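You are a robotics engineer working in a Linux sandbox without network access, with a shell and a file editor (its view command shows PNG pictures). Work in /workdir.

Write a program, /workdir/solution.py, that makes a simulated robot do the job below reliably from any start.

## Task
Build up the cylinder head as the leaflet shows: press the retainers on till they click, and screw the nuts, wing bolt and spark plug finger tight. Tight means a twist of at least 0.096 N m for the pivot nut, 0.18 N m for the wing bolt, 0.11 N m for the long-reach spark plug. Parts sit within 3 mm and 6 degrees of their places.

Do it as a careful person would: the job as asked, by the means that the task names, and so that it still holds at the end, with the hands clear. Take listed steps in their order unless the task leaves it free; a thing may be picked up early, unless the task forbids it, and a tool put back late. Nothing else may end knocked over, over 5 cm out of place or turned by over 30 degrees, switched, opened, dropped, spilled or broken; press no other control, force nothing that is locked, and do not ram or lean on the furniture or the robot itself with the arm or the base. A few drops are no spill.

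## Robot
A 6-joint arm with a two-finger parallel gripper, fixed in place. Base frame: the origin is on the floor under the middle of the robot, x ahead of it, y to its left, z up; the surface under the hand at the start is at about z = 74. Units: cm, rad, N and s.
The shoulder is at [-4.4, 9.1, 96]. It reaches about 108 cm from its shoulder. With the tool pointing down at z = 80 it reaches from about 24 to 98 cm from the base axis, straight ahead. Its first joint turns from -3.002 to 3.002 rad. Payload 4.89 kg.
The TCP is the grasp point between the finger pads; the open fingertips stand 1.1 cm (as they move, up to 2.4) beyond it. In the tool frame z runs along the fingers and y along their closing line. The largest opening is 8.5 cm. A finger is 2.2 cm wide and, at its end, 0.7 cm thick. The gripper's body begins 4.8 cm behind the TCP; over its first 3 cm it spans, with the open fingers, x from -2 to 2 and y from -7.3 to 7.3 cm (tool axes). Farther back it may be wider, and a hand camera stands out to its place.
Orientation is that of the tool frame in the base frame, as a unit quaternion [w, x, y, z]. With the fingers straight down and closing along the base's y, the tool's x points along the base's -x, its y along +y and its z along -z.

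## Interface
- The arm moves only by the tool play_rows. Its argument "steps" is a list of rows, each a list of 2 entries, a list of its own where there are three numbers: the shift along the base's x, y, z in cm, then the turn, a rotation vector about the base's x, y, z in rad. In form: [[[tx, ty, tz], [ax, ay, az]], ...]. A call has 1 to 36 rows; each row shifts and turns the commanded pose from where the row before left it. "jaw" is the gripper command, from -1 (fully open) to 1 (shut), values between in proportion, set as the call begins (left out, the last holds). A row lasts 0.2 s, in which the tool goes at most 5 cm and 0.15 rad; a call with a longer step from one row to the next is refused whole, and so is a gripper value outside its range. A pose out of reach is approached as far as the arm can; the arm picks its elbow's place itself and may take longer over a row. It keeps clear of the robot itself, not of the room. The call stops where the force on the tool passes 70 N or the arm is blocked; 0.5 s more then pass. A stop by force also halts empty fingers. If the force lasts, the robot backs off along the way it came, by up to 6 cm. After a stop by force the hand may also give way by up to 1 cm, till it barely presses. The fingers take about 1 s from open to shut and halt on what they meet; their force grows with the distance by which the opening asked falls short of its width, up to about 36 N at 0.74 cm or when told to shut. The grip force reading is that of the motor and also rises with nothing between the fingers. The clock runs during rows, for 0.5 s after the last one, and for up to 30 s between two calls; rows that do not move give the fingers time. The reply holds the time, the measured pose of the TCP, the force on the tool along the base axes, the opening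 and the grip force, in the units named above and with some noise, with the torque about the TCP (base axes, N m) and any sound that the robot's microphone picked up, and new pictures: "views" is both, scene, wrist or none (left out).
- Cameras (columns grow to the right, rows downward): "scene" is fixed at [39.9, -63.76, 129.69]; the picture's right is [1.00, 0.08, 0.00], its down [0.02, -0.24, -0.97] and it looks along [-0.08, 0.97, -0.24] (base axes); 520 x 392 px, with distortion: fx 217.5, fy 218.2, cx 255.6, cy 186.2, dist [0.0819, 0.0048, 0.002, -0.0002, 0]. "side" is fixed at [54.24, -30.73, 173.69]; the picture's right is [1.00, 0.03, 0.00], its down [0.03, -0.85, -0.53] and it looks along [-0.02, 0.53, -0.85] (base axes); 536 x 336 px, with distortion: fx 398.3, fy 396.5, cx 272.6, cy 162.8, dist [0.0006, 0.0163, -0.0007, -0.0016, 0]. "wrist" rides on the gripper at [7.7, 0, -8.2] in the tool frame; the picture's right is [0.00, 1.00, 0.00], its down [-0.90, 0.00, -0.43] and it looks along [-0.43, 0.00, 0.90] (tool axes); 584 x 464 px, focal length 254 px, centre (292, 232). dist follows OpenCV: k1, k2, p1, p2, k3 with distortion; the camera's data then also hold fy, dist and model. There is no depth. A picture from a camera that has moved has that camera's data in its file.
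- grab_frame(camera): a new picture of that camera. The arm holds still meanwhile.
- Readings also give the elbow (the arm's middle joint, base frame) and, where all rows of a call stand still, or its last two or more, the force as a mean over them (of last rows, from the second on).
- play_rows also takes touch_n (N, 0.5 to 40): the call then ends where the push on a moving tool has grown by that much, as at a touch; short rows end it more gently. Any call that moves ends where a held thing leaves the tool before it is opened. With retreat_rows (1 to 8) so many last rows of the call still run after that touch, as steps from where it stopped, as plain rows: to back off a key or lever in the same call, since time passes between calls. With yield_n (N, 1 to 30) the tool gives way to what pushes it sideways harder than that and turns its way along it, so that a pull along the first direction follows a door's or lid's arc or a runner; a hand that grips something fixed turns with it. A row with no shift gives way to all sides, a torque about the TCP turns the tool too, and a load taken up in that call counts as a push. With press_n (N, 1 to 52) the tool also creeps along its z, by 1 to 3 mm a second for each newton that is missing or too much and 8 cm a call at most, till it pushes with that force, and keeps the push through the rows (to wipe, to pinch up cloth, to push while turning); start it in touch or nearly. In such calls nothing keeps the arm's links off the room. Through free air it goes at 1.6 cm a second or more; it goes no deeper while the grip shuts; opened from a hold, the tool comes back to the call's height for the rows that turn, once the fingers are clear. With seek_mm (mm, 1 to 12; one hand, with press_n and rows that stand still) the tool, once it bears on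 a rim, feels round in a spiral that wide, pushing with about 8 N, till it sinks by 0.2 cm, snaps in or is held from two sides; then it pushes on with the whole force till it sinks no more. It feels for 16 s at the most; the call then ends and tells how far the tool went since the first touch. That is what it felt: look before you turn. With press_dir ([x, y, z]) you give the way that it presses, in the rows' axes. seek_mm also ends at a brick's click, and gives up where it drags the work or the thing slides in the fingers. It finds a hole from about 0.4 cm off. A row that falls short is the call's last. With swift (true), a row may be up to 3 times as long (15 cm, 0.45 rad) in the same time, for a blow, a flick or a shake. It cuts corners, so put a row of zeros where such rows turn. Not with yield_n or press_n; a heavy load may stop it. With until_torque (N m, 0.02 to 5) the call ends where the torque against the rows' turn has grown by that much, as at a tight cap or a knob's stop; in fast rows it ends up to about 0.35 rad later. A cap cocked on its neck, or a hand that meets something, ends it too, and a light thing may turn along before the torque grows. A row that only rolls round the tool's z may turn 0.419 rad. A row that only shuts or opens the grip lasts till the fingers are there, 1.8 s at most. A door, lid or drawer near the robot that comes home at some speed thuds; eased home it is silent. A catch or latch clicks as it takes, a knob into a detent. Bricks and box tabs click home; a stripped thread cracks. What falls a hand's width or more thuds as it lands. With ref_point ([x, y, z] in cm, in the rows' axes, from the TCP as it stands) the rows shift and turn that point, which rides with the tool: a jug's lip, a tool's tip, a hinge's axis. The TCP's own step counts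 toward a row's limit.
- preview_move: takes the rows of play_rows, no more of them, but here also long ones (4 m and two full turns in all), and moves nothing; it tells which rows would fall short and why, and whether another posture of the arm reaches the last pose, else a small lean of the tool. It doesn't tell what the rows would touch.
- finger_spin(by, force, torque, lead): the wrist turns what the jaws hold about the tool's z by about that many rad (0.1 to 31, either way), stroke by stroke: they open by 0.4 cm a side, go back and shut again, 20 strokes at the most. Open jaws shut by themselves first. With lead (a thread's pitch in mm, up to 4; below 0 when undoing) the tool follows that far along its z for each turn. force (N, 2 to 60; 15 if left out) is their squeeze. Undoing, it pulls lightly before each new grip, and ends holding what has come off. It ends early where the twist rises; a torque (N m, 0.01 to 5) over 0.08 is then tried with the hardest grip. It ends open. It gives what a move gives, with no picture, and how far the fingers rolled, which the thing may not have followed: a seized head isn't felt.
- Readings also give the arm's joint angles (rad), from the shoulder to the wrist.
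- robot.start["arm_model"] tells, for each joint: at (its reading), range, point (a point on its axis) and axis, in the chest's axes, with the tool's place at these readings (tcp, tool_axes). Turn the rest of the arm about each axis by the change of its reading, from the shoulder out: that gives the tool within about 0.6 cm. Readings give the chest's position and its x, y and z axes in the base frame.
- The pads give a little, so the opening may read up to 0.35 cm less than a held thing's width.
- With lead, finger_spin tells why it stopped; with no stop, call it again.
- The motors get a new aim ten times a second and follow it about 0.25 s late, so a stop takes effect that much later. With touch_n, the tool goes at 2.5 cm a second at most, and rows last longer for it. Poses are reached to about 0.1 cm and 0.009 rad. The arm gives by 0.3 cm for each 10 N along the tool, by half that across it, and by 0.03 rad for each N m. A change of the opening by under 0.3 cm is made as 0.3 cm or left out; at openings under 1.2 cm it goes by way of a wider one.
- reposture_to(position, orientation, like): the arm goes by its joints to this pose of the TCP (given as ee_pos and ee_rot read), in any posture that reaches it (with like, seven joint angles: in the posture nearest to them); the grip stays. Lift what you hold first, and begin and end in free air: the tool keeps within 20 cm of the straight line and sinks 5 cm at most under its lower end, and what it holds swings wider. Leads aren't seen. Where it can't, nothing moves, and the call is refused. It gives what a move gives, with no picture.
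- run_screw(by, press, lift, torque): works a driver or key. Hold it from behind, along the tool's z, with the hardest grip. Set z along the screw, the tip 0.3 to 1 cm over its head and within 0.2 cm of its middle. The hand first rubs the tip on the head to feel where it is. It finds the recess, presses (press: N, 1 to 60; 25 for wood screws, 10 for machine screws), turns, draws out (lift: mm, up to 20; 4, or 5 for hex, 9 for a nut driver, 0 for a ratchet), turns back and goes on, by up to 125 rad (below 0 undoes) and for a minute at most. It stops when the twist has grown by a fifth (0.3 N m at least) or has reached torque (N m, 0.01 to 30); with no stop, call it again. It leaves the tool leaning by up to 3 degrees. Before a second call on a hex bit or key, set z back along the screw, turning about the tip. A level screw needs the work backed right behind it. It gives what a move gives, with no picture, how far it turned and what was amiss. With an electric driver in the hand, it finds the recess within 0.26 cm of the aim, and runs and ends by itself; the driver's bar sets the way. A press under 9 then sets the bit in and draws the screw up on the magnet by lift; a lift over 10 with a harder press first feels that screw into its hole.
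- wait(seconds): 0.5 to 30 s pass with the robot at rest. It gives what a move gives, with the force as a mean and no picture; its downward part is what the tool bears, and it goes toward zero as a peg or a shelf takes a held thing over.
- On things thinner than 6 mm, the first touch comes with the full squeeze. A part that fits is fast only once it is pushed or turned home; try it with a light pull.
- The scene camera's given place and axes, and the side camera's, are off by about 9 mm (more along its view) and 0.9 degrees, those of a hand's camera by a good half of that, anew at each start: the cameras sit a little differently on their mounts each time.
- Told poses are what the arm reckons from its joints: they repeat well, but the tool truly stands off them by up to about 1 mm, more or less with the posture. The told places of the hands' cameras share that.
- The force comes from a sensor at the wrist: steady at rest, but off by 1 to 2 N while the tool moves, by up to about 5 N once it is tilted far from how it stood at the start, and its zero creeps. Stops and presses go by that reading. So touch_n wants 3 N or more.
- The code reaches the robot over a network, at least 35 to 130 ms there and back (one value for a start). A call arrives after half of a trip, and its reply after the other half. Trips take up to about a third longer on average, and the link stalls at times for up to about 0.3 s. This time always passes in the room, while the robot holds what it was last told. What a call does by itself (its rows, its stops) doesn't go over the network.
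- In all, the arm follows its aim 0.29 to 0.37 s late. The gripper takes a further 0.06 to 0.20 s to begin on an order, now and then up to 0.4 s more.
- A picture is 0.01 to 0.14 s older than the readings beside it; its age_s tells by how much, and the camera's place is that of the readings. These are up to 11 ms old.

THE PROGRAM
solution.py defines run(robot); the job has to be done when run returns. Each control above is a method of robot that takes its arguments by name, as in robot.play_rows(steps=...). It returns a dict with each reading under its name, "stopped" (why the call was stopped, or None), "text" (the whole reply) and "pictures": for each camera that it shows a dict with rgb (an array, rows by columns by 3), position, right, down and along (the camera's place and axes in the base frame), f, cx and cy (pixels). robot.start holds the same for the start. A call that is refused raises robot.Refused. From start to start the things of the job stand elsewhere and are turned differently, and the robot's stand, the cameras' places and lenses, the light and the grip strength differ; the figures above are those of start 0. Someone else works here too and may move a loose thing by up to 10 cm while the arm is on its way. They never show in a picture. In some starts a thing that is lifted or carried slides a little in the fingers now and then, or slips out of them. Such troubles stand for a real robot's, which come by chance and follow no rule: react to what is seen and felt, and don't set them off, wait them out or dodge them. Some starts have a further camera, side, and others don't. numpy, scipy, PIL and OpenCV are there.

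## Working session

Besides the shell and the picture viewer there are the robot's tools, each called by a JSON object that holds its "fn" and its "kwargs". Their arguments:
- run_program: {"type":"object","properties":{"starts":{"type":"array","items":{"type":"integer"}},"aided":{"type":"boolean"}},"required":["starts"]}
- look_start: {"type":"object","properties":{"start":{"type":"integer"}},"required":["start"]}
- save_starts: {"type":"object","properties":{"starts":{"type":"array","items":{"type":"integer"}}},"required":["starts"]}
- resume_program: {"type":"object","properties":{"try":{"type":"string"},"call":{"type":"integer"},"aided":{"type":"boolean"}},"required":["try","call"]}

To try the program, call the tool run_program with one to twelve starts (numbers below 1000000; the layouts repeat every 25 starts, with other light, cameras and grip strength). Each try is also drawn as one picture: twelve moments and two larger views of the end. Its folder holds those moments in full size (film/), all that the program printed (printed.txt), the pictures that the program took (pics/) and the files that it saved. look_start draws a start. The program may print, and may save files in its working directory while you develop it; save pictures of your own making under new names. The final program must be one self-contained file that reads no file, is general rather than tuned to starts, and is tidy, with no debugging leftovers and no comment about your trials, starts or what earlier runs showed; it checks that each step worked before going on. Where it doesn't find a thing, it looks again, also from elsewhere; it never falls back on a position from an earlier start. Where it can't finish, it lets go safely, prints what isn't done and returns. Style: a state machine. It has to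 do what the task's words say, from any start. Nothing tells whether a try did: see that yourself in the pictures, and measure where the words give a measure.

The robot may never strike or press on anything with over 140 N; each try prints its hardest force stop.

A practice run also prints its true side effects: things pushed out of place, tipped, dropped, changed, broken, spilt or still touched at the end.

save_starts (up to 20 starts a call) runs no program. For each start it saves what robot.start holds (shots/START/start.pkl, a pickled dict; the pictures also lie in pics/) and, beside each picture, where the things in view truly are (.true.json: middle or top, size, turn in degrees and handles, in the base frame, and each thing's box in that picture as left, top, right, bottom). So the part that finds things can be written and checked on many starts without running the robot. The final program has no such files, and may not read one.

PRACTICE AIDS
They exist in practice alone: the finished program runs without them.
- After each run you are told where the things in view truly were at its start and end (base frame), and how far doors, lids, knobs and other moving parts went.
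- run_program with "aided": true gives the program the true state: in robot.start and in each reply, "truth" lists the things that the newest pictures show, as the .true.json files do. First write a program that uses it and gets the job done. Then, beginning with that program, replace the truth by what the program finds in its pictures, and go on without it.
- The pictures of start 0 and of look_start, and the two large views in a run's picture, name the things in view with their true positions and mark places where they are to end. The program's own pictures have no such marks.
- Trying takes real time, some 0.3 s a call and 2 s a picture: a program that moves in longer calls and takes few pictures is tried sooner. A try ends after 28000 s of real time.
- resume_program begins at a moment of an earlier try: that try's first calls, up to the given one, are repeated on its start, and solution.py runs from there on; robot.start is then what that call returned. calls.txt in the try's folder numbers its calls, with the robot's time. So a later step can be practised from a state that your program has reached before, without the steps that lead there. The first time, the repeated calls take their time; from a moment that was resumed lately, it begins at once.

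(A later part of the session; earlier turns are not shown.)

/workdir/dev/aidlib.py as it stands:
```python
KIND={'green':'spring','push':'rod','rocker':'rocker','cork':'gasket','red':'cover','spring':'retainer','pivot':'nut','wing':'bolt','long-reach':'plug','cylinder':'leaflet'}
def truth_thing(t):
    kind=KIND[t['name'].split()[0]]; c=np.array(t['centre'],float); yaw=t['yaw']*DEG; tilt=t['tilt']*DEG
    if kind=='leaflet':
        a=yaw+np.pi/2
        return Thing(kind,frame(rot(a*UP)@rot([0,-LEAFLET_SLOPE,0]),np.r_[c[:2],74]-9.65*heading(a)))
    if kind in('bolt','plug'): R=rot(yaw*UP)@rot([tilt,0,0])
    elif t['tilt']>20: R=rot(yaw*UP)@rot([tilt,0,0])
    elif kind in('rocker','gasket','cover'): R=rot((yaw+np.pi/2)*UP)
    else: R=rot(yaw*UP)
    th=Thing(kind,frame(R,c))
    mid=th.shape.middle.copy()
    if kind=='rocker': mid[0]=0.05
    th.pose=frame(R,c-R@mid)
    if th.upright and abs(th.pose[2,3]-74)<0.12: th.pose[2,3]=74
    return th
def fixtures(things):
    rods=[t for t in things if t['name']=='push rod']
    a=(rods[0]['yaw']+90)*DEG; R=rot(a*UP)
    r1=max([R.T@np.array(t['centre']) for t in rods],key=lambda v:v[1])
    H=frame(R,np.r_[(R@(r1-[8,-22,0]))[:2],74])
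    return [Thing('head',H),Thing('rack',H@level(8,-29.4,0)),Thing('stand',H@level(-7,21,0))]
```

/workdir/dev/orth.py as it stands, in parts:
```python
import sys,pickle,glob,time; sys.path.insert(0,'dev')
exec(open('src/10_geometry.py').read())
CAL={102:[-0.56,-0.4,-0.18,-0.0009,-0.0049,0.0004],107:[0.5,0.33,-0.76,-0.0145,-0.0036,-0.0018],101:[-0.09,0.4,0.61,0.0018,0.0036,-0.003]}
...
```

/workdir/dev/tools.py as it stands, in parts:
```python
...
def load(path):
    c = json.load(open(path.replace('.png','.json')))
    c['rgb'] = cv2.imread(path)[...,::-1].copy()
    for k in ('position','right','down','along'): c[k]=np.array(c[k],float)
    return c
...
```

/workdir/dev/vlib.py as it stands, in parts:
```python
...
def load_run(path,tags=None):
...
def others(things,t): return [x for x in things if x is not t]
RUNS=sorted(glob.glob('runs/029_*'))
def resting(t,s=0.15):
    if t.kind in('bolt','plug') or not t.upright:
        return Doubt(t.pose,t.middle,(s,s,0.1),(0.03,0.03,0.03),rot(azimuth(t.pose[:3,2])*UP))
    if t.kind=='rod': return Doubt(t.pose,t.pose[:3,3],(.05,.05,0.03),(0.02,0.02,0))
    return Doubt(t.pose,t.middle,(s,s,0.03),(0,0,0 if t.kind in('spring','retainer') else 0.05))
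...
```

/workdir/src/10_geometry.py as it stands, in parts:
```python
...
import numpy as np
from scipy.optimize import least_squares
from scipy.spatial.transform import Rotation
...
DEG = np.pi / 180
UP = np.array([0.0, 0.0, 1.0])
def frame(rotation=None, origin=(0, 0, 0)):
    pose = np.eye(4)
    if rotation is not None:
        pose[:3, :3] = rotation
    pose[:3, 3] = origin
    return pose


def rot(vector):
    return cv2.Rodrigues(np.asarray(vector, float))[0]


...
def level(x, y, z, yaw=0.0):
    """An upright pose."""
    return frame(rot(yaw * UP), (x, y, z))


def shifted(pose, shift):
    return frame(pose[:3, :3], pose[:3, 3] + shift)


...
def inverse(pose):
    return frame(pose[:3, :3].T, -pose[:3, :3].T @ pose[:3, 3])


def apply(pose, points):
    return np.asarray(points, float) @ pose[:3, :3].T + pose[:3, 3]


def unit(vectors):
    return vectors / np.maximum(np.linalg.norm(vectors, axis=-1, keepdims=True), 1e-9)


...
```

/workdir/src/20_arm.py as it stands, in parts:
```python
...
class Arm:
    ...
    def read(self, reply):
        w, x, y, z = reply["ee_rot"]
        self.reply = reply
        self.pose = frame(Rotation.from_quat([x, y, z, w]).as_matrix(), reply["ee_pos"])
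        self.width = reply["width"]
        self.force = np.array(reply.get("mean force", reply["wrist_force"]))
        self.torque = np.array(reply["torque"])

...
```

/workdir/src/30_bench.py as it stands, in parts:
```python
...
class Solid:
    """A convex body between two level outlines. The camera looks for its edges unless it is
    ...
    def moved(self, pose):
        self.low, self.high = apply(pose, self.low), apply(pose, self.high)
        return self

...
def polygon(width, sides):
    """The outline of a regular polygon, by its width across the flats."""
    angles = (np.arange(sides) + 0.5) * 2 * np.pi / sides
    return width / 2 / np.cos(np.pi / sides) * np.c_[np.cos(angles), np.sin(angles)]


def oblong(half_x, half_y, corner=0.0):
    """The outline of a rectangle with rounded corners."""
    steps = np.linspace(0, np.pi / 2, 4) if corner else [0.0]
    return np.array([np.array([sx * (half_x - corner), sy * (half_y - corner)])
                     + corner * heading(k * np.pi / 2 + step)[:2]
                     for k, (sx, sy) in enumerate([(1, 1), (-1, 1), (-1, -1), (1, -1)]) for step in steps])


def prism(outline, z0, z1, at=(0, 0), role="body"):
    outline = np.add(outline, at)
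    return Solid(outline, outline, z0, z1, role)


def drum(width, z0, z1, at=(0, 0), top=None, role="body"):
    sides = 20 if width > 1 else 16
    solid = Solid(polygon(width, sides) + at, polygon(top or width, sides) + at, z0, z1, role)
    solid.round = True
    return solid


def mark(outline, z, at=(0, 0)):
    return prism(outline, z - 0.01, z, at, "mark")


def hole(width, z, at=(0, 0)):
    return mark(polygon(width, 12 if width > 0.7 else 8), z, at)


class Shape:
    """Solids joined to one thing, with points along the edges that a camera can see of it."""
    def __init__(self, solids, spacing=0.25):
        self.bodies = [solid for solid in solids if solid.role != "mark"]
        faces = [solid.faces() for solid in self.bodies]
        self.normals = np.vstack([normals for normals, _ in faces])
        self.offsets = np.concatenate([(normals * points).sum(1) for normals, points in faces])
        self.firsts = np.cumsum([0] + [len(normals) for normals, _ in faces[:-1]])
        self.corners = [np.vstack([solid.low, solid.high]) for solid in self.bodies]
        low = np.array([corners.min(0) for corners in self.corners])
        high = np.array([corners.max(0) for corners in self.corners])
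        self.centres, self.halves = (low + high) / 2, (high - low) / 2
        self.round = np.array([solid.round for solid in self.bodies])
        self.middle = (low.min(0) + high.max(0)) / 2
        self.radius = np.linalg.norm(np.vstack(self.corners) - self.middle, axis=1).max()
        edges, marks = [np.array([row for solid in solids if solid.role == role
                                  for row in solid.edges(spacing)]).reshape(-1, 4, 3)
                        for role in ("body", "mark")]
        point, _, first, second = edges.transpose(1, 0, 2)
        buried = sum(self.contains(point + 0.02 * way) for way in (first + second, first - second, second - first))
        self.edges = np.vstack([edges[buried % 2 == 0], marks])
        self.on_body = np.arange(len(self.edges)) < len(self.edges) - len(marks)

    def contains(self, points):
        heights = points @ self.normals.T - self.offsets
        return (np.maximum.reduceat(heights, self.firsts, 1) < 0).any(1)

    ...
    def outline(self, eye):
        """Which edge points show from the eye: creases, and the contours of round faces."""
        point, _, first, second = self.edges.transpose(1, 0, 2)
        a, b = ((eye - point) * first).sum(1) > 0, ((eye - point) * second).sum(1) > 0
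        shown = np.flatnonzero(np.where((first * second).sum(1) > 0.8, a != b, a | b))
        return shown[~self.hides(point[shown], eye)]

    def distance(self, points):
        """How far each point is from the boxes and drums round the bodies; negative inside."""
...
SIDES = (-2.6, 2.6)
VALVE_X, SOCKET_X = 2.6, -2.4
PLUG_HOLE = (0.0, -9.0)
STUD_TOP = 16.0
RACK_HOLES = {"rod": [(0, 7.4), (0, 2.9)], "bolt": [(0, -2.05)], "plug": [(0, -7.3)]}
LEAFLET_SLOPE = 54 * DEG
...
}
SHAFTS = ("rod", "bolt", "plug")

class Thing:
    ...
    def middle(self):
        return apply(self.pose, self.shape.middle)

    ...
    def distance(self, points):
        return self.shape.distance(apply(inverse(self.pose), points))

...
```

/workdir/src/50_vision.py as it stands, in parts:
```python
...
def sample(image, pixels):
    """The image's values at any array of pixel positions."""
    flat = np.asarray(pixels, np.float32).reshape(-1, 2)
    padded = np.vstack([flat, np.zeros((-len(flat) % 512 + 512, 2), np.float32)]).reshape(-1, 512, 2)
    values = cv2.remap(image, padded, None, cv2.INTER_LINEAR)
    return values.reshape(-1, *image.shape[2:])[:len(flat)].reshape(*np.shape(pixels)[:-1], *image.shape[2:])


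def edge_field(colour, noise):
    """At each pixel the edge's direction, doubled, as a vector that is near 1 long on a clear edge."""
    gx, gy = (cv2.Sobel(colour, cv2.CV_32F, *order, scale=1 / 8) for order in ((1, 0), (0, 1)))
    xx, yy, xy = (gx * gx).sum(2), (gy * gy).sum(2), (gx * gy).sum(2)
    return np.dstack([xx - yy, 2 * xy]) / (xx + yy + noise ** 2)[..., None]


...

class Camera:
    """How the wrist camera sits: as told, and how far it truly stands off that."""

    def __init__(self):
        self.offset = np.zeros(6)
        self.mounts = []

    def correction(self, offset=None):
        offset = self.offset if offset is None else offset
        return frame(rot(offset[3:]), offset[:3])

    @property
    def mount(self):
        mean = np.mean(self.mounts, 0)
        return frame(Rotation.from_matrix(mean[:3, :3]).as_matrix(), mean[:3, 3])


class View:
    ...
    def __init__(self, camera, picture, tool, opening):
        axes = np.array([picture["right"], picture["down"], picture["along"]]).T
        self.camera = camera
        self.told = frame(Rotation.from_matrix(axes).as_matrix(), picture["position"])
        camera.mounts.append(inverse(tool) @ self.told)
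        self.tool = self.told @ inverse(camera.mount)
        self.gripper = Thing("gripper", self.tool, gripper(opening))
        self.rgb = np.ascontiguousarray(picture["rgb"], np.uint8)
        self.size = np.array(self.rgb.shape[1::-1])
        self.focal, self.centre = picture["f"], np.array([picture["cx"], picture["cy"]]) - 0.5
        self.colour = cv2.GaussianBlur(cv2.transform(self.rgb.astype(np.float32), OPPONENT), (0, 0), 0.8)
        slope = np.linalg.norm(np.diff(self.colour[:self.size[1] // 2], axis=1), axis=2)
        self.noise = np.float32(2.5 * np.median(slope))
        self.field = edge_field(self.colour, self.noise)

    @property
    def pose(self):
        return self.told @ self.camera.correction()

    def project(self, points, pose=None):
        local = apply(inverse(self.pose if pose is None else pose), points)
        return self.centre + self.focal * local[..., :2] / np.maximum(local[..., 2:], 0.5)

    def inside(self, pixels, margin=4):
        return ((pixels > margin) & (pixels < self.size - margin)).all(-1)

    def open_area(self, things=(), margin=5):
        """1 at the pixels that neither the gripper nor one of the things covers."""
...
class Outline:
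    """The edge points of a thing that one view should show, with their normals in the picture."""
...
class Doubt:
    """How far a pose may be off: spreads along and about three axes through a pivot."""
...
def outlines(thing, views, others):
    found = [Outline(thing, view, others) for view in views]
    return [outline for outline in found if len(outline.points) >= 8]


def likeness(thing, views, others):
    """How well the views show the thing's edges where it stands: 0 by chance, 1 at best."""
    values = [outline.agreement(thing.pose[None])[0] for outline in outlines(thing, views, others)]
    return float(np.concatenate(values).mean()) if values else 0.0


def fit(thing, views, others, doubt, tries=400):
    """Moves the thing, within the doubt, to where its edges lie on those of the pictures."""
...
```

```bash
cd /workdir; python - <<'E'
s=open('src/30_bench.py').read()
a=s.index('RACK_HOLES'); b=s.index('SHAFTS = ')
s=s[:a]+'''RACK_HOLES = {"rod": [(0, 7.45), (0, 2.95)], "bolt": [(0, -2.03)], "plug": [(0, -7.32)]}
LEAFLET_SLOPE = 54 * DEG
WING = np.array([(0.3, 8.2), (1.1, 8.2), (1.75, 8.95), (1.73, 9.72), (1.0, 9.76), (0.3, 9.05)])
ON_EDGE = frame(rot([np.pi / 2, 0, 0]))

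SHAPES = {
    "spring": Shape([drum(2.25, 0, 2.4), hole(1.68, 2.4)]),
    "retainer": Shape([drum(1.7, 0, 0.3, role="plain"), drum(2.38, 0.3, 1.07), hole(0.7, 1.07)]),
    "nut": Shape([prism(polygon(1.66, 6), 0.03, 1.14), hole(0.95, 1.2)]),
    "rod": Shape([drum(0.58, 0, 10.45)], 0.32),
    "rocker": Shape([drum(1.87, 0, 1.33), drum(1.5, 0, 1.33, (-2.42, 0)), hole(0.97, 1.33),
                     prism([(-2.42, -0.74), (0, -0.74), (0, 0.74), (-2.42, 0.74)], 0, 1.33),
                     prism([(0, -0.85), (3.13, -0.41), (3.13, 0.41), (0, 0.85)], 0, 1.33)]),
    "gasket": Shape([prism(oblong(0.35, 5.3), 0, 0.27, (x, 0), "plain") for x in (-5.03, 5.03)]
                    + [prism(oblong(4.9, 0.35), 0, 0.27, (0, y), "plain") for y in (-5.45, 5.45)]
                    + [mark(oblong(5.39, 5.8, 0.8), 0.28), mark(oblong(4.68, 5.09, 0.55), 0.28)], 0.45),
    "cover": Shape([Solid(oblong(5.36, 5.76, 0.7), oblong(4.74, 5.14, 0.7), 0, 6.5),
                    prism(oblong(1.68, 2.3, 0.6), 6.5, 8.07), hole(0.7, 8.07)], 0.35),
    "bolt": Shape([drum(0.58, 0, 7.75), drum(1.6, 7.75, 7.95), drum(1.06, 7.95, 9.0)]
                  + [prism(WING, -0.2, 0.2).moved(level(0, 0, 0, yaw) @ ON_EDGE) for yaw in (0, np.pi)]),
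    "plug": Shape([drum(1.35, 0, 1.87), drum(1.92, 1.87, 2.95), prism(polygon(2.1, 6), 2.95, 4.02),
                   drum(1.3, 4.02, 7.2, top=1.02), drum(0.45, 7.2, 8.1)]),
    "head": Shape([prism(oblong(7, 10), 0, 0.65, (0, -2.2)),
                   prism(oblong(5.1, 5.5, 1), 0.65, 9.4, role="plain"),
                   prism(oblong(5.38, 5.78), 9.4, 10.03), drum(1.78, 10.03, 12.03), hole(1.3, 12.03),
                   mark(oblong(4.62, 5.02, 0.5), 10.7), mark(oblong(4.42, 4.82, 0.3), 10.7),
                   prism(oblong(3.2, 3.2), 0.65, 6, (0, -8.2), "plain"),
                   prism(oblong(1.9, 2.9), 6, 8.47, (0, -7.9), "plain"), hole(1.5, 8.47, PLUG_HOLE),
                   prism(oblong(3, 1.5), 2.5, 8.5, (0, 6.5), "plain")]
                  + [drum(1.1, 0.65, 1.2, (x, y), role="plain") for x in (-6.1, 6.1) for y in (-11.15, 6.8)]
                  + [solid for y in SIDES for solid in (
                      drum(1.3, 10, 10.55, (SOCKET_X, y), role="plain"), hole(1.0, 10.6, (SOCKET_X, y)),
                      drum(1.4, 10, 13.6, (0, y), role="plain"), drum(0.78, 13.6, STUD_TOP, (0, y)),
                      drum(0.6, 10, 13.5, (VALVE_X, y), role="plain"))], 0.3),
    "rack": Shape([prism(oblong(1.67, 9.46), 0, 3), hole(0.72, 3, *RACK_HOLES["bolt"]),
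                   hole(1.5, 3, *RACK_HOLES["plug"])], 0.3),
    "stand": Shape([prism(oblong(5.75, 3.9), 0, 0.45)]
                   + [prism(oblong(5.75, 0.38), 0.45, 1.4, (0, y)) for y in (-3.52, 3.52)], 0.5),
    "leaflet": Shape([prism(oblong(16.4, 21), -25, 0, (16.4, 0), "plain"),
                      mark(oblong(16.4, 21), 0.01, (16.4, 0))], 1.0),
}
'''+s[b:]
s=s.replace('''        self.edges = np.vstack([edges[buried % 2 == 0], marks])
        self.on_body = np.arange(len(self.edges)) < len(self.edges) - len(marks)
''','''        self.edges = np.vstack([edges[buried % 2 == 0], marks])
        self.on_body = np.arange(len(self.edges)) < len(self.edges) - len(marks)
''')
open('src/30_bench.py','w').write(s)
s=open('src/10_geometry.py').read()
s=s.replace("from scipy.optimize","from scipy import fft\nfrom scipy.optimize")
open('src/10_geometry.py','w').write(s)
E
cat > src/55_search.py <<'E'
class Chart:
    """The views' edges laid onto level planes over a square of the table, to search things on."""

    def __init__(self, views, table, centre, half, cell, known=()):
        self.table, self.cell = table, cell
        self.count = fft.next_fast_len(int(2 * half / cell))
        self.corner = np.asarray(centre[:2]) - cell * self.count / 2
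        self.views = [(view, view.open_area(known).astype(np.float32)) for view in views]
        self.spectra = {}

    def spectrum(self, height):
        if height not in self.spectra:
            total = np.zeros((self.count, self.count, 2), np.float32)
            weights = np.full((self.count, self.count), 0.02, np.float32)
            steps = self.cell * np.arange(self.count, dtype=np.float32)
            for view, area in self.views:
                back = inverse(view.pose)
                origin = apply(back, [*self.corner, self.table + height])
                plane = np.c_[back[:3, :2] * self.cell, origin]
                lens = np.array([[view.focal, 0, view.centre[0]], [0, view.focal, view.centre[1]], [0, 0, 1]])
                colour, shown = (cv2.warpPerspective(image, lens @ plane, weights.shape,
                                                     flags=cv2.INTER_LINEAR | cv2.WARP_INVERSE_MAP)
                                 for image in (view.colour, area))
                x, y, z = (view.pose[:3, 3] - [*self.corner, self.table + height]).astype(np.float32)
                squared = (steps - x) ** 2 + (steps[:, None] - y) ** 2 + z ** 2
                weight = cv2.erode(shown, None) * (z ** 2 / squared) ** 2 * (900 / squared)
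                weight *= origin[2] + back[2, 0] * steps + back[2, 1] * steps[:, None] > 1
                total += weight[..., None] * edge_field(colour, view.noise * view.focal * self.cell / np.sqrt(squared))
                weights += weight
            field = cv2.GaussianBlur(total / weights[..., None], (0, 0), 0.6)
            self.spectra[height] = fft.fft2(field[..., 0] + 1j * field[..., 1])
        return self.spectra[height]

    def search(self, kind, rest, period, count):
        """The likeliest poses of a thing that rests so, turned any way about the vertical."""
        shape = SHAPES[kind]
        rest = shifted(rest, -apply(rest, shape.middle) * [1, 1, 0])
        edges = shape.edges[shape.outline(apply(inverse(rest), 500 * UP))]
        points, directions = apply(rest, edges[:, 0]), edges[:, 1] @ rest[:3, :3].T
        grade = 1.5 * self.cell
        heights = np.round(np.round(points[:, 2] / grade) * grade, 2)
        useful = np.hypot(directions[:, 0], directions[:, 1]) > 0.5
        layers = sorted(set(heights), key=lambda height: -(useful & (heights == height)).sum())[:3]
        useful &= np.isin(heights, layers)
        places = (points[:, 0] + 1j * points[:, 1]) / self.cell
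        phases = -np.exp(2j * np.arctan2(directions[:, 1], directions[:, 0])) / useful.sum()
        best = np.zeros((self.count, self.count), np.float32)
        yaws = np.zeros_like(best)
        turns = max(1, int(period * abs(places).max() / 2))
        for yaw in np.arange(turns) * period / turns:
            product = 0
            for height in layers:
                chosen = useful & (heights == height)
                cells = np.round(places[chosen] * np.exp(1j * yaw))
                kernel = np.zeros(best.shape, np.complex64)
                np.add.at(kernel, (cells.imag.astype(int), cells.real.astype(int)), phases[chosen] * np.exp(2j * yaw))
                product = product + self.spectrum(height) * fft.fft2(kernel).conj()
            match = fft.ifft2(product).real
            yaws[match > best] = yaw
            np.maximum(best, match, out=best)
        reach = int(0.9 / self.cell) * 2 + 3
        rows, columns = np.nonzero((best == cv2.dilate(best, np.ones((reach, reach)))) & (best > 0.1))
        order = np.argsort(-best[rows, columns])[:count]
        self.last = best[rows, columns][order]
        return [level(*(self.corner + self.cell * np.array([column, row])), self.table, yaws[row, column]) @ rest
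                for row, column in zip(rows[order], columns[order])]


E
cat > /tmp/t.py <<'E'
exec(open('dev/vlib.py').read())
REST={'head':(level(0,0,0),2*np.pi,.35),'rack':(level(0,0,0),2*np.pi,.35),'cover':(level(0,0,0),np.pi,.35),'gasket':(level(0,0,1.4),np.pi,.35),'stand':(level(0,0,0),np.pi,.35),'leaflet':(frame(rot([0,-LEAFLET_SLOPE,0])),2*np.pi,.7)}
for r in RUNS:
    cam,VS,TH=load_run(r,('start','over'))
    out=r[9:]+' %d '%len(VS); t0=time.time(); CH={}
    for k,(rest,per,cell) in REST.items():
        if cell not in CH: CH[cell]=Chart(VS,74,(65,10),75,cell)
        ch=CH[cell]; P=ch.search(k,rest,per,6); tt=[t for t in TH if t.kind==k]
        if not tt: continue
        d=[np.linalg.norm(Thing(k,p).middle-tt[0].middle) for p in P]; j=int(np.argmin(d))
        out+=f'{k}: #{j} d{d[j]:.1f} {ch.last[j]:.2f}/{max(np.delete(ch.last,j),default=0):.2f} | '
    print(out,'%.1fs'%(time.time()-t0))
E
python /tmp/t.py
```

```text
start101 5 head: #0 d0.1 0.50/0.40 | rack: #0 d0.1 0.70/0.41 | cover: #0 d0.1 0.56/0.44 | gasket: #0 d0.1 0.72/0.49 | stand: #0 d0.7 0.54/0.39 | leaflet: #0 d0.3 0.38/0.38 |  2.4s
start102 5 head: #0 d0.2 0.55/0.47 | rack: #0 d0.2 0.74/0.51 | cover: #0 d0.2 0.49/0.38 | gasket: #0 d0.3 0.58/0.43 | stand: #0 d0.6 0.48/0.44 | leaflet: #1 d0.9 0.38/0.39 |  2.5s
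start103 3 head: #0 d0.3 0.47/0.44 | rack: #0 d0.4 0.64/0.42 | cover: #0 d0.1 0.56/0.37 | gasket: #0 d0.3 0.54/0.46 | stand: #1 d0.6 0.44/0.45 | leaflet: #0 d0.6 0.30/0.27 |  2.2s
start104 5 head: #0 d0.2 0.42/0.39 | rack: #0 d0.2 0.65/0.42 | cover: #0 d0.2 0.48/0.39 | gasket: #0 d0.1 0.53/0.39 | stand: #0 d1.1 0.40/0.37 | leaflet: #0 d0.2 0.36/0.34 |  2.4s
start105 5 head: #0 d0.1 0.50/0.42 | rack: #0 d0.5 0.47/0.43 | cover: #0 d0.8 0.43/0.35 | gasket: #0 d0.5 0.59/0.42 | stand: #0 d0.8 0.42/0.38 | leaflet: #0 d0.9 0.34/0.33 |  2.3s
start106 5 head: #0 d0.2 0.48/0.38 | rack: #0 d0.2 0.66/0.36 | cover: #0 d0.1 0.39/0.30 | gasket: #0 d0.1 0.58/0.51 | stand: #0 d0.8 0.45/0.41 | leaflet: #4 d0.9 0.25/0.26 |  2.7s
start107 3 head: #0 d0.2 0.53/0.46 | rack: #0 d0.2 0.53/0.34 | cover: #0 d0.1 0.56/0.44 | gasket: #0 d0.1 0.68/0.54 | stand: #0 d1.1 0.47/0.41 | leaflet: #0 d0.5 0.35/0.32 |  2.0s
start108 3 head: #0 d0.2 0.47/0.46 | rack: #0 d0.4 0.67/0.44 | cover: #0 d0.2 0.57/0.39 | gasket: #0 d0.2 0.60/0.42 | stand: #0 d0.8 0.45/0.39 | leaflet: #1 d0.5 0.35/0.42 |  1.8s
start109 5 head: #0 d0.3 0.47/0.39 | rack: #0 d0.3 0.69/0.40 | cover: #0 d0.4 0.52/0.35 | gasket: #0 d0.3 0.58/0.41 | stand: #0 d0.7 0.43/0.42 | leaflet: #1 d0.4 0.38/0.40 |  2.0s
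start110 3 head: #0 d0.2 0.43/0.41 | rack: #0 d0.2 0.71/0.44 | cover: #0 d0.1 0.56/0.38 | gasket: #1 d0.2 0.53/0.54 | stand: #1 d0.9 0.46/0.47 | leaflet: #0 d0.4 0.36/0.35 |  2.2s
start111 3 head: #0 d0.2 0.46/0.41 | rack: #0 d0.6 0.65/0.41 | cover: #0 d0.1 0.57/0.42 | gasket: #0 d0.2 0.57/0.41 | stand: #1 d1.1 0.43/0.44 | leaflet: #0 d0.4 0.36/0.33 |  1.9s
start125 3 head: #0 d0.1 0.39/0.35 | rack: #0 d0.5 0.62/0.38 | cover: #0 d0.4 0.49/0.34 | gasket: #0 d0.2 0.55/0.49 | stand: #1 d0.7 0.39/0.47 | leaflet: #0 d0.3 0.35/0.33 |  2.0s
```

```bash
cd /workdir; cat > /tmp/t.py <<'E'
exec(open('dev/vlib.py').read())
def colours(t,v,oth):
    o=Outline(t,v,oth)
    if len(o.points)<12 or o.share<0.6: return None
    e=t.shape.edges[o.index]
    out=unit(e[:,2]+e[:,3])
    if t.kind=='gasket': ins=e[:,0]*[1,1,1]; ins=ins*(1-.35/np.abs(ins[:,:2]).max(1,keepdims=True)*np.where(np.abs(ins[:,:2]/[5.03,5.45]).max(1,keepdims=True)>1,1,-1)); outp=e[:,0]*[1.15,1.15,1]
    elif t.kind=='leaflet': ins=e[:,0]-.7*e[:,2]; outp=e[:,0]+2*e[:,2]
    else: b=t.shape.on_body[o.index]; ins=(e[:,0]-.22*out)[b]; outp=(e[:,0]+.6*out)[b]
    if len(ins)<5: return None
    c=[np.log(sample(v.rgb.astype(np.float32),v.project(apply(t.pose,p)))+4) for p in (ins,outp)]
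    f=lambda c: np.median(np.c_[c[:,0]-c[:,1],c[:,2]-c[:,1],c.mean(1)],0)
    return np.r_[f(c[0]),f(c[1])]
S={}
for r in RUNS:
    cam,VS,TH=load_run(r,('start','over','survey','head'))
    W=np.median([np.median(np.log(v.rgb[:250].reshape(-1,3)+4.),0) for v in VS],0)
    G=np.median([np.median(np.log(v.rgb[420:,150:200].reshape(-1,3)+4.),0) for v in VS],0)
    print(r[9:],'table',np.round([W[0]-W[1],W[2]-W[1],W.mean()],2),'gripper',np.round([G[0]-G[1],G[2]-G[1],G.mean()],2))
    for t in TH:
        C=[c for c in (colours(t,v,others(TH,t)) for v in VS) if c is not None]
        if C: S.setdefault(t.kind,[]).append(np.r_[np.median(C,0),W[0]-W[1],W[2]-W[1],W.mean()])
for k,a in S.items():
    a=np.array(a); print(k.ljust(9),'abs',np.round(a[:,:2].mean(0),2),np.round(a[:,:2].std(0),2),'rel table',np.round((a[:,:3]-a[:,6:]).mean(0),2),np.round((a[:,:3]-a[:,6:]).std(0),2))
E
python /tmp/t.py
```

```text
start101 table [ 0.18 -0.26  4.69] gripper [ 0.21 -0.33  4.69]
start102 table [ 0.21 -0.3   4.88] gripper [ 0.19 -0.09  3.91]
start103 table [ 0.26 -0.28  4.79] gripper [ 0.23 -0.09  3.75]
start104 table [ 0.23 -0.26  4.72] gripper [ 0.2  -0.08  3.9 ]
start105 table [ 0.18 -0.26  4.74] gripper [ 0.25 -0.08  3.93]
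start106 table [ 0.14 -0.25  4.8 ] gripper [0.15 0.   3.79]
start107 table [ 0.2  -0.23  4.81] gripper [ 0.21 -0.07  3.78]
start108 table [ 0.21 -0.29  4.88] gripper [ 0.24 -0.34  4.92]
start109 table [ 0.21 -0.29  4.77] gripper [ 0.16 -0.06  3.78]
start110 table [ 0.25 -0.3   4.66] gripper [ 0.2  -0.07  3.81]
start111 table [ 0.22 -0.26  4.87] gripper [ 0.23 -0.34  4.68]
start125 table [ 0.24 -0.25  4.71] gripper [ 0.16 -0.01  3.91]
head      abs [ 0.1  -0.13] [0.04 0.02] rel table [-0.11  0.14 -0.19] [0.02 0.01 0.08]
rack      abs [-0.08  0.15] [0.04 0.02] rel table [-0.29  0.41 -0.08] [0.03 0.02 0.09]
stand     abs [ 0.01 -0.02] [0.03 0.02] rel table [-0.2   0.24 -0.05] [0.02 0.01 0.09]
spring    abs [-0.17 -0.43] [0.06 0.04] rel table [-0.38 -0.16 -0.32] [0.05 0.03 0.12]
rod       abs [ 0.15 -0.15] [0.05 0.06] rel table [-0.06  0.12 -0.27] [0.04 0.06 0.11]
rocker    abs [ 0.23 -0.48] [0.03 0.03] rel table [ 0.02 -0.22 -0.21] [0.03 0.03 0.13]
gasket    abs [ 0.41 -0.37] [0.03 0.03] rel table [ 0.2  -0.11 -0.21] [0.02 0.02 0.07]
cover     abs [ 0.92 -0.15] [0.03 0.02] rel table [ 0.71  0.12 -0.4 ] [0.04 0.02 0.08]
retainer  abs [ 0.23 -0.2 ] [0.03 0.04] rel table [ 0.02  0.07 -0.75] [0.03 0.03 0.11]
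nut       abs [ 0.13 -0.17] [0.05 0.05] rel table [-0.08  0.1  -0.02] [0.05 0.05 0.21]
bolt      abs [ 0.1  -0.14] [0.04 0.03] rel table [-0.11  0.13  0.06] [0.04 0.03 0.15]
plug      abs [ 0.12 -0.14] [0.04 0.02] rel table [-0.09  0.13 -0.1 ] [0.03 0.02 0.15]
leaflet   abs [ 0.08 -0.1 ] [0.01 0.02] rel table [-0.15  0.18  0.52] [0.01 0.   0.04]
```

```bash
cd /workdir; python - <<'E'
s=open('src/30_bench.py').read()
a=s.index('    "stand": Shape'); b=s.index('    "leaflet": Shape')
s=s[:a]+'    "stand": Shape([prism(oblong(6, 4.3), 0, STAND_HEIGHT, role="plain")]),\n'+s[b:]
s=s.replace("LEAFLET_SLOPE = 54 * DEG\n","STAND_HEIGHT = 1.4\nLEAFLET_SLOPE = 54 * DEG\n")
open('src/30_bench.py','w').write(s)
s=open('src/55_search.py').read()
s+='''def lying(kind, pitch=0.0, roll=0.0, lift=0.0):
    """A part's pose on its side, with its top end toward +x."""
    pose = frame(rot([0, np.pi / 2 - pitch, 0]) @ rot(roll * UP))
    return shifted(pose, (lift - apply(pose, np.vstack(SHAPES[kind].corners))[:, 2].min()) * UP)


# How things rest, each with the turn after which it looks the same: first as they are laid out,
# then as they may lie after a fall.
STANDING = level(0, 0, 0)
FULL = 2 * np.pi
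RESTS = {
    "head": [(STANDING, FULL)],
    "rack": [(STANDING, FULL)],
    "leaflet": [(frame(rot([0, -LEAFLET_SLOPE, 0])), FULL)],
    "cover": [(STANDING, np.pi)],
    "gasket": [(level(0, 0, STAND_HEIGHT), np.pi), (STANDING, np.pi)],
    "spring": [(STANDING, 0), (lying("spring"), np.pi)],
    "retainer": [(STANDING, 0), (lying("retainer"), np.pi)],
    "nut": [(STANDING, 60 * DEG), (lying("nut"), np.pi)],
    "rocker": [(STANDING, FULL), (lying("rocker", roll=90 * DEG), FULL)],
    "rod": [(lying("rod"), np.pi)],
    "bolt": [(lying("bolt", 4 * DEG, 90 * DEG), FULL), (lying("bolt", 4 * DEG, 90 * DEG, 0.65), FULL)],
    "plug": [(lying("plug"), FULL), (lying("plug", lift=0.65), FULL)],
}
# Each thing's colour against the bench's: the logarithms of red over green, of blue over green,
# and of the brightness.
STEEL = (-0.1, 0.12, 0.0)
TINTS = {
    "head": (-0.11, 0.14, -0.2), "rack": (-0.29, 0.41, -0.1), "leaflet": (-0.15, 0.18, 0.5),
    "cover": (0.71, 0.12, -0.4), "gasket": (0.2, -0.11, -0.2), "spring": (-0.38, -0.16, -0.3),
    "retainer": (0.02, 0.07, -0.75), "rocker": (0.02, -0.22, -0.2), "nut": STEEL, "rod": STEEL,
    "bolt": STEEL, "plug": STEEL,
}


def tint(thing, seen):
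    """The thing's colour just inside its edges, against the picture's usual colour."""
    tints = []
    for outline in seen:
        point, _, first, second = thing.shape.edges[outline.index].transpose(1, 0, 2)
        inner = np.vstack([point + 0.22 * way for way in (-unit(first + second), unit(first - second))])
        inner = inner[thing.shape.contains(inner)]
        if len(inner):
            view = outline.view
            colours = sample(view.rgb, view.project(apply(thing.pose, inner)))
            tints.append(log_colour(colours) - view.usual)
    return np.median(tints, 0) if tints else np.full(3, 9.0)
'''
open('src/55_search.py','w').write(s)
s=open('src/50_vision.py').read()
s=s.replace('''class Camera:''','''def log_colour(colours):
    red, green, blue = np.log(colours.reshape(-1, 3) + 4.0).T
    return np.median([red - green, blue - green, (red + green + blue) / 3], 1)


class Camera:''')
s=s.replace('''        self.field = edge_field(self.colour, self.noise)
''','''        self.field = edge_field(self.colour, self.noise)
        self.usual = log_colour(self.rgb[:self.size[1] // 2:4, ::4])
''')
open('src/50_vision.py','w').write(s)
E
cat >> dev/vlib.py <<'E'
def bestviews(t,VS,oth,n=5):
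    VS=[v for v in VS if v.inside(v.project(t.middle),-2*t.shape.radius)]
    O=outlines(t,sorted(VS,key=lambda v:np.linalg.norm(v.pose[:3,3]-t.middle))[:2*n],oth)
    O.sort(key=lambda o:-o.share/np.linalg.norm(o.view.pose[:3,3]-t.middle))
    return [o.view for o in O[:n]]
E
cat > /tmp/t.py <<'E'
exec(open('dev/vlib.py').read())
R=[]
for r in RUNS[int(sys.argv[1])::2]:
    cam,VS,TH=load_run(r,('start','over','survey','head'))
    t0=time.time()
    big=[t for t in TH if t.kind in('head','rack','cover','gasket','stand','leaflet','rod')]
    for ks,ch,known in ((('head','rack','cover','gasket'),Chart([v for v in VS if v.tag in('start','over')],74,(65,10),75,.35),[]),(('leaflet',),Chart([v for v in VS if v.tag in('start','over')],74,(65,10),75,.7),[]),
       (('spring','retainer','nut','rocker','bolt','plug'),Chart(VS,74,apply(TH[0].pose,(-3,-15,0)),52,.18,big),big)):
      for k in ks:
        rest,per=RESTS[k][0]
        for j,p in enumerate(ch.search(k,rest,per,7)):
            t=Thing(k,p); vs=bestviews(t,[v for v,_ in ch.views],known)
            d=resting(t,ch.cell) if k!='leaflet' else Doubt(t.pose,t.middle,(.7,.7,.1),(0,0,.04))
            fit(t,vs,known,d,200); seen=outlines(t,vs,known)
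            tt=[x for x in TH if x.kind==k]
            if not tt: continue
            x=min(tt,key=lambda x:np.linalg.norm(x.middle-t.middle)); ax=2 if k in SHAFTS else 0
            ok=np.linalg.norm(x.middle-t.middle)<(1.5 if k=='leaflet' else 0.6) and (per<6 or x.pose[:3,ax]@t.pose[:3,ax]>0.9)
            near=min(TH,key=lambda x:x.distance(t.middle[None])[0]); near=near.kind if near.distance(t.middle[None])[0]<0.8 else '-'
            R.append((r[14:],k,j,ok,ch.last[j],likeness(t,vs,known),tint(t,seen)-TINTS[k],near,len(seen)))
    print(r,'%.1fs'%(time.time()-t0),flush=True)
pickle.dump(R,open(f'/tmp/R{sys.argv[1]}.pkl','wb'))
E
python /tmp/t.py 0 >/tmp/o0 2>&1 & python /tmp/t.py 1; wait; cat > /tmp/u.py <<'E'
import pickle,numpy as np
R=sum([pickle.load(open(f'/tmp/R{i}.pkl','rb')) for i in (0,1)],[])
for k in dict.fromkeys(r[1] for r in R):
    f=lambda r: r[5]*np.exp(-0.5*(np.hypot(*r[6][:2])/0.16)**2-0.5*(r[6][2]/0.6)**2)
    T=[r for r in R if r[1]==k and r[3]]; F=[r for r in R if r[1]==k and not r[3]]
    print(k,len(T),'ranks',np.bincount([r[2] for r in T]),'true like',np.round(np.sort([r[5] for r in T])[:4],2),'comb',[(r[0],round(f(r),2)) for r in sorted(T,key=f)[:3]])
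    print('    false like',np.round(np.sort([r[5] for r in F])[-3:],2),'comb',[(r[0],r[7],round(f(r),2),r[8]) for r in sorted(F,key=f)[::-1][:5]])
E
python /tmp/u.py | sed 's/np.float64//g'
```

```text
runs/029_start102 20.3s
runs/029_start104 18.9s
runs/029_start106 16.0s
runs/029_start108 14.6s
runs/029_start110 17.6s
runs/029_start125 16.0s
head 12 ranks [12] true like [0.66 0.66 0.69 0.69] comb [('106', (0.02)), ('104', (0.38)), ('110', (0.54))]
    false like [0.62 0.63 0.65] comb [('102', 'head', (0.61), 5), ('108', 'head', (0.55), 3), ('109', 'head', (0.54), 5), ('104', 'head', (0.54), 4), ('103', 'head', (0.53), 3)]
rack 11 ranks [11] true like [0.81 0.81 0.81 0.82] comb [('111', (0.77)), ('103', (0.77)), ('107', (0.78))]
    false like [0.65 0.68 0.68] comb [('105', 'rack', (0.61), 4), ('103', 'rack', (0.48), 2), ('111', 'rack', (0.47), 3), ('101', 'rack', (0.47), 3), ('110', 'rack', (0.47), 3)]
cover 12 ranks [12] true like [0.74 0.75 0.75 0.78] comb [('110', (0.62)), ('105', (0.68)), ('111', (0.69))]
    false like [0.38 0.39 0.41] comb [('111', 'cover', (0.26), 3), ('101', 'cover', (0.17), 4), ('102', 'cover', (0.16), 4), ('108', 'cover', (0.14), 3), ('110', 'cover', (0.13), 2)]
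gasket 12 ranks [11  1] true like [0.78 0.78 0.79 0.79] comb [('110', (0.4)), ('125', (0.54)), ('105', (0.57))]
    false like [0.59 0.6  0.69] comb [('107', 'cover', (0.18), 3), ('125', 'stand', (0.11), 2), ('102', 'rack', (0.1), 4), ('109', 'rack', (0.08), 4), ('103', '-', (0.06), 2)]
leaflet 15 ranks [8 3 2 1 1] true like [0.66 0.68 0.69 0.72] comb [('111', (0.65)), ('108', (0.67)), ('110', (0.68))]
    false like [0.55 0.67 0.68] comb [('109', 'leaflet', (0.47), 5), ('125', 'leaflet', (0.46), 3), ('108', 'leaflet', (0.45), 3), ('110', 'leaflet', (0.44), 3), ('108', 'leaflet', (0.43), 3)]
spring 24 ranks [12 12] true like [0.57 0.59 0.67 0.71] comb [('105', (0.35)), ('109', (0.46)), ('125', (0.47))]
    false like [0.37 0.38 0.41] comb [('103', 'rocker', (0.02), 5), ('111', '-', (0.02), 1), ('104', '-', (0.01), 1), ('102', 'nut', (0.01), 5), ('108', '-', (0.01), 2)]
retainer 24 ranks [12 11  0  1] true like [0.5  0.56 0.57 0.58] comb [('125', (0.4)), ('125', (0.41)), ('105', (0.47))]
    false like [0.63 0.64 0.64] comb [('109', 'nut', (0.3), 5), ('106', 'nut', (0.3), 5), ('110', 'nut', (0.28), 5), ('107', 'nut', (0.27), 5), ('108', 'nut', (0.27), 5)]
nut 24 ranks [12 11  1] true like [0.21 0.34 0.38 0.43] comb [('105', (0.15)), ('105', (0.28)), ('106', (0.32))]
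    false like [0.36 0.43 0.46] comb [('107', 'bolt', (0.34), 5), ('101', '-', (0.3), 1), ('107', 'bolt', (0.3), 5), ('106', 'bolt', (0.3), 5), ('102', 'bolt', (0.27), 5)]
rocker 24 ranks [11 11  1  0  0  1] true like [0.41 0.45 0.47 0.49] comb [('105', (0.36)), ('125', (0.37)), ('109', (0.38))]
    false like [0.47 0.54 0.57] comb [('102', '-', (0.2), 4), ('102', '-', (0.19), 5), ('111', '-', (0.19), 5), ('105', '-', (0.18), 3), ('103', '-', (0.18), 3)]
bolt 12 ranks [12] true like [0.38 0.43 0.45 0.45] comb [('111', (0.36)), ('105', (0.37)), ('108', (0.37))]
    false like [0.31 0.4  0.42] comb [('101', '-', (0.24), 1), ('101', '-', (0.19), 1), ('107', '-', (0.16), 2), ('108', '-', (0.16), 4), ('107', '-', (0.15), 3)]
plug 11 ranks [11] true like [0.27 0.28 0.33 0.36] comb [('109', (0.23)), ('105', (0.26)), ('125', (0.26))]
    false like [0.2  0.22 0.23] comb [('107', '-', (0.19), 1), ('102', 'plug', (0.14), 5), ('111', '-', (0.13), 3), ('108', 'plug', (0.13), 5), ('107', 'plug', (0.12), 5)]
```

```bash
cd /workdir; grep -h "heard" runs/0*/printed.txt | cut -c1-330 | head -4; echo; for r in 024 025 026; do echo == $r; grep -E "^-?[0-9]+ \[|^open|TRUTH" runs/${r}_start15/printed.txt | cut -c1-90 | awk 'NR%2==1' | head -34; done; cat dev/x5.py | head -40
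```

```text
down t: 147.3 | ee_pos: [73.66, -17.37, 89.64] | wrist_force: [-2.0, 1.1, 12.3] | torque: [-0.01, -0.05, 0.01] | width: 1.08 | gripper_force: 0.1 | heard: snap | STOP None
down t: 206.6 | ee_pos: [73.7, -22.53, 89.64] | wrist_force: [-5.5, 3.0, 27.7] | torque: [0.1, 0.08, 0.02] | width: 1.12 | gripper_force: 1.1 | heard: snap | STOP None
jaw 1.60 t: 241.2 | ee_pos: [68.72, -17.37, 95.17] | wrist_force: [0.0, 0.2, 1.2] | mean force: [0.09, 0.03, 1.0] | torque: [-0.02, -0.02, 0.02] | width: 1.6 | gripper_force: 0.0 | heard: thud | STOP None

== 024
TRUTH long-reach spark plug [61.0, -19.0, 85.2] 91.0 0
TRUTH long-reach spark plug [61.0, -19.0, 84.7] 106.0 0
== 025
TRUTH long-reach spark plug [61.0, -19.0, 84.7] 106.0 0
26 [0.01, 0.08, 0.02] 0.0 None False [0.4, -0.1, 0.0]
22 [-0.04, 0.16, 0.04] 0.0 None False [1.0, 0.2, 0.4]
18 [-0.06, 0.2, 0.04] 0.0 None False [1.2, 0.4, -0.2]
14 [-0.05, 0.14, 0.03] 0.0 None False [0.8, 0.4, -0.2]
10 [0.01, 0.11, 0.02] 0.0 None False [0.6, 0.0, -0.6]
6 [-0.08, 0.14, 0.04] 0.0 None False [0.9, 0.5, 0.2]
2 [-0.08, 0.16, 0.04] 0.0 None False [1.0, 0.5, 0.2]
-2 [-0.05, 0.13, 0.03] 0.0 None False [0.8, 0.3, 0.2]
-6 [0.03, 0.12, 0.03] 0.0 None False [0.7, -0.2, -0.2]
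-10 [-0.08, 0.16, 0.04] 0.0 None False [1.0, 0.5, 0.1]
-14 [-0.03, 0.1, 0.02] 0.0 None False [0.6, 0.1, 0.2]
-18 [-0.06, 0.15, 0.03] 0.0 None False [0.9, 0.4, 0.2]
-22 [-0.01, 0.14, 0.03] 0.0 None False [0.8, 0.0, 0.1]
-26 [-0.04, 0.15, 0.04] 0.0 None False [0.9, 0.2, 0.2]
TRUTH long-reach spark plug [61.0, -19.0, 84.7] 106.0 0
open [-0.07, 0.2, 0.04]
24 [-0.1, 0.23, 0.05] 0.0 None False [1.5, 0.6, 0.6]
20 [0.02, 0.18, 0.05] 0.0 None False [1.1, -0.2, 0.2]
16 [-0.05, 0.16, 0.04] 0.0 None False [1.1, 0.4, -0.2]
12 [-0.01, 0.15, 0.04] 0.0 None False [0.9, -0.1, 0.4]
8 [-0.02, 0.19, 0.05] 0.0 None False [1.2, 0.0, 0.4]
4 [0.02, 0.17, 0.05] 0.0 None False [1.1, -0.2, 0.2]
0 [-0.02, 0.26, 0.07] 0.0 None False [1.7, 0.0, 0.4]
-4 [0.0, 0.22, 0.05] 0.0 None False [1.5, 0.0, 0.3]
-8 [-0.09, 0.22, 0.05] 0.0 None False [1.4, 0.5, 0.5]
-12 [-0.08, 0.21, 0.05] 0.0 None False [1.4, 0.4, 0.6]
-16 [-0.02, 0.18, 0.05] 0.0 None False [1.2, 0.0, 0.4]
-20 [-0.04, 0.16, 0.04] 0.0 None False [1.0, 0.1, 0.5]
-24 [-0.07, 0.12, 0.02] 0.0 None False [0.7, 0.2, 1.0]
-28 [-0.04, 0.23, 0.07] 0.0 None False [1.5, 0.0, 0.8]
TRUTH long-reach spark plug [61.0, -19.0, 84.7] 106.0 0
== 026
TRUTH long-reach spark plug [61.0, -19.0, 84.7] 106.0 0
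26 [-0.1, 0.21, 0.01] 2.23 None False [1.2, -0.1, 0.0]
22 [-0.09, 0.13, -0.06] 2.16 None False [0.7, 0.0, 0.2]
18 [-0.05, 0.15, 0.12] 2.09 None False [0.7, 0.0, 0.4]
14 [-0.03, 0.07, 0.13] 2.09 None False [0.2, 0.0, 0.1]
10 [-0.02, 0.11, 0.19] 2.09 None False [0.5, 0.1, 0.2]
6 [-0.08, 0.15, 0.21] 2.09 None False [1.1, 0.2, 1.0]
2 [-0.07, 0.16, 0.21] 2.05 None False [0.6, 0.4, 0.5]
-2 [-0.07, 0.08, 0.44] 2.09 None False [0.7, 0.9, 0.6]
TRUTH long-reach spark plug [61.0, -19.0, 84.6] 90.0 0
def run(robot):
    x=X(robot)
    H=np.array([71.1,-19.93,74])
    for xy,sy in (((79,-42),1),((79,-46.5),-1),):
        if sy<0:
            x.goto([*xy,96],DOWN); x.goto([*xy,88],DOWN); x.goto([*xy,85.15],DOWN,v=0.5); x.jaw(0)
        x.truth('rod')
        x.down(-3.6,0.3)
        x.truth('rod')
        x.down(-15,3)
        T=H+[-2.4,2.6*sy,0]
        x.goto([T[0],T[1],103.5],DOWN)
        x.goto(T+[0,0,10.9+8.7+2.44],DOWN,views='wrist')
        x.truth('rod')
        x.down(3.0,0.1,touch_n=5,views='wrist')
        if x.r['stopped']: x.rows([Z3]*4,'seek',press_n=5,seek_mm=3,views='wrist')
        x.down(7.0,0.2,touch_n=5,views='wrist')
        if x.p[2]>89: return
        x.jaw(1.6)
        x.goto(x.p+[0,0,6],views='wrist')
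        x.truth('rod')
    x.goto([64,-36,100])
    for al in ([0,0,-1],[0.5,0,-1],[1,0,-1]):
        x.lookat([64.6,-39.4,75],16,al,[0,1,0])
    x.lookat([64.6,-39.4,75],16,[-0.2,-1,-1],[1,0,0])
    x.lookat([71.6,-38.6,75],17,[0.6,0,-1],[0,1,0])
    x.pick((64.6,-39.4),74.3,3.2,yaw=np.radians(6))
    x.truth('rocker')
```

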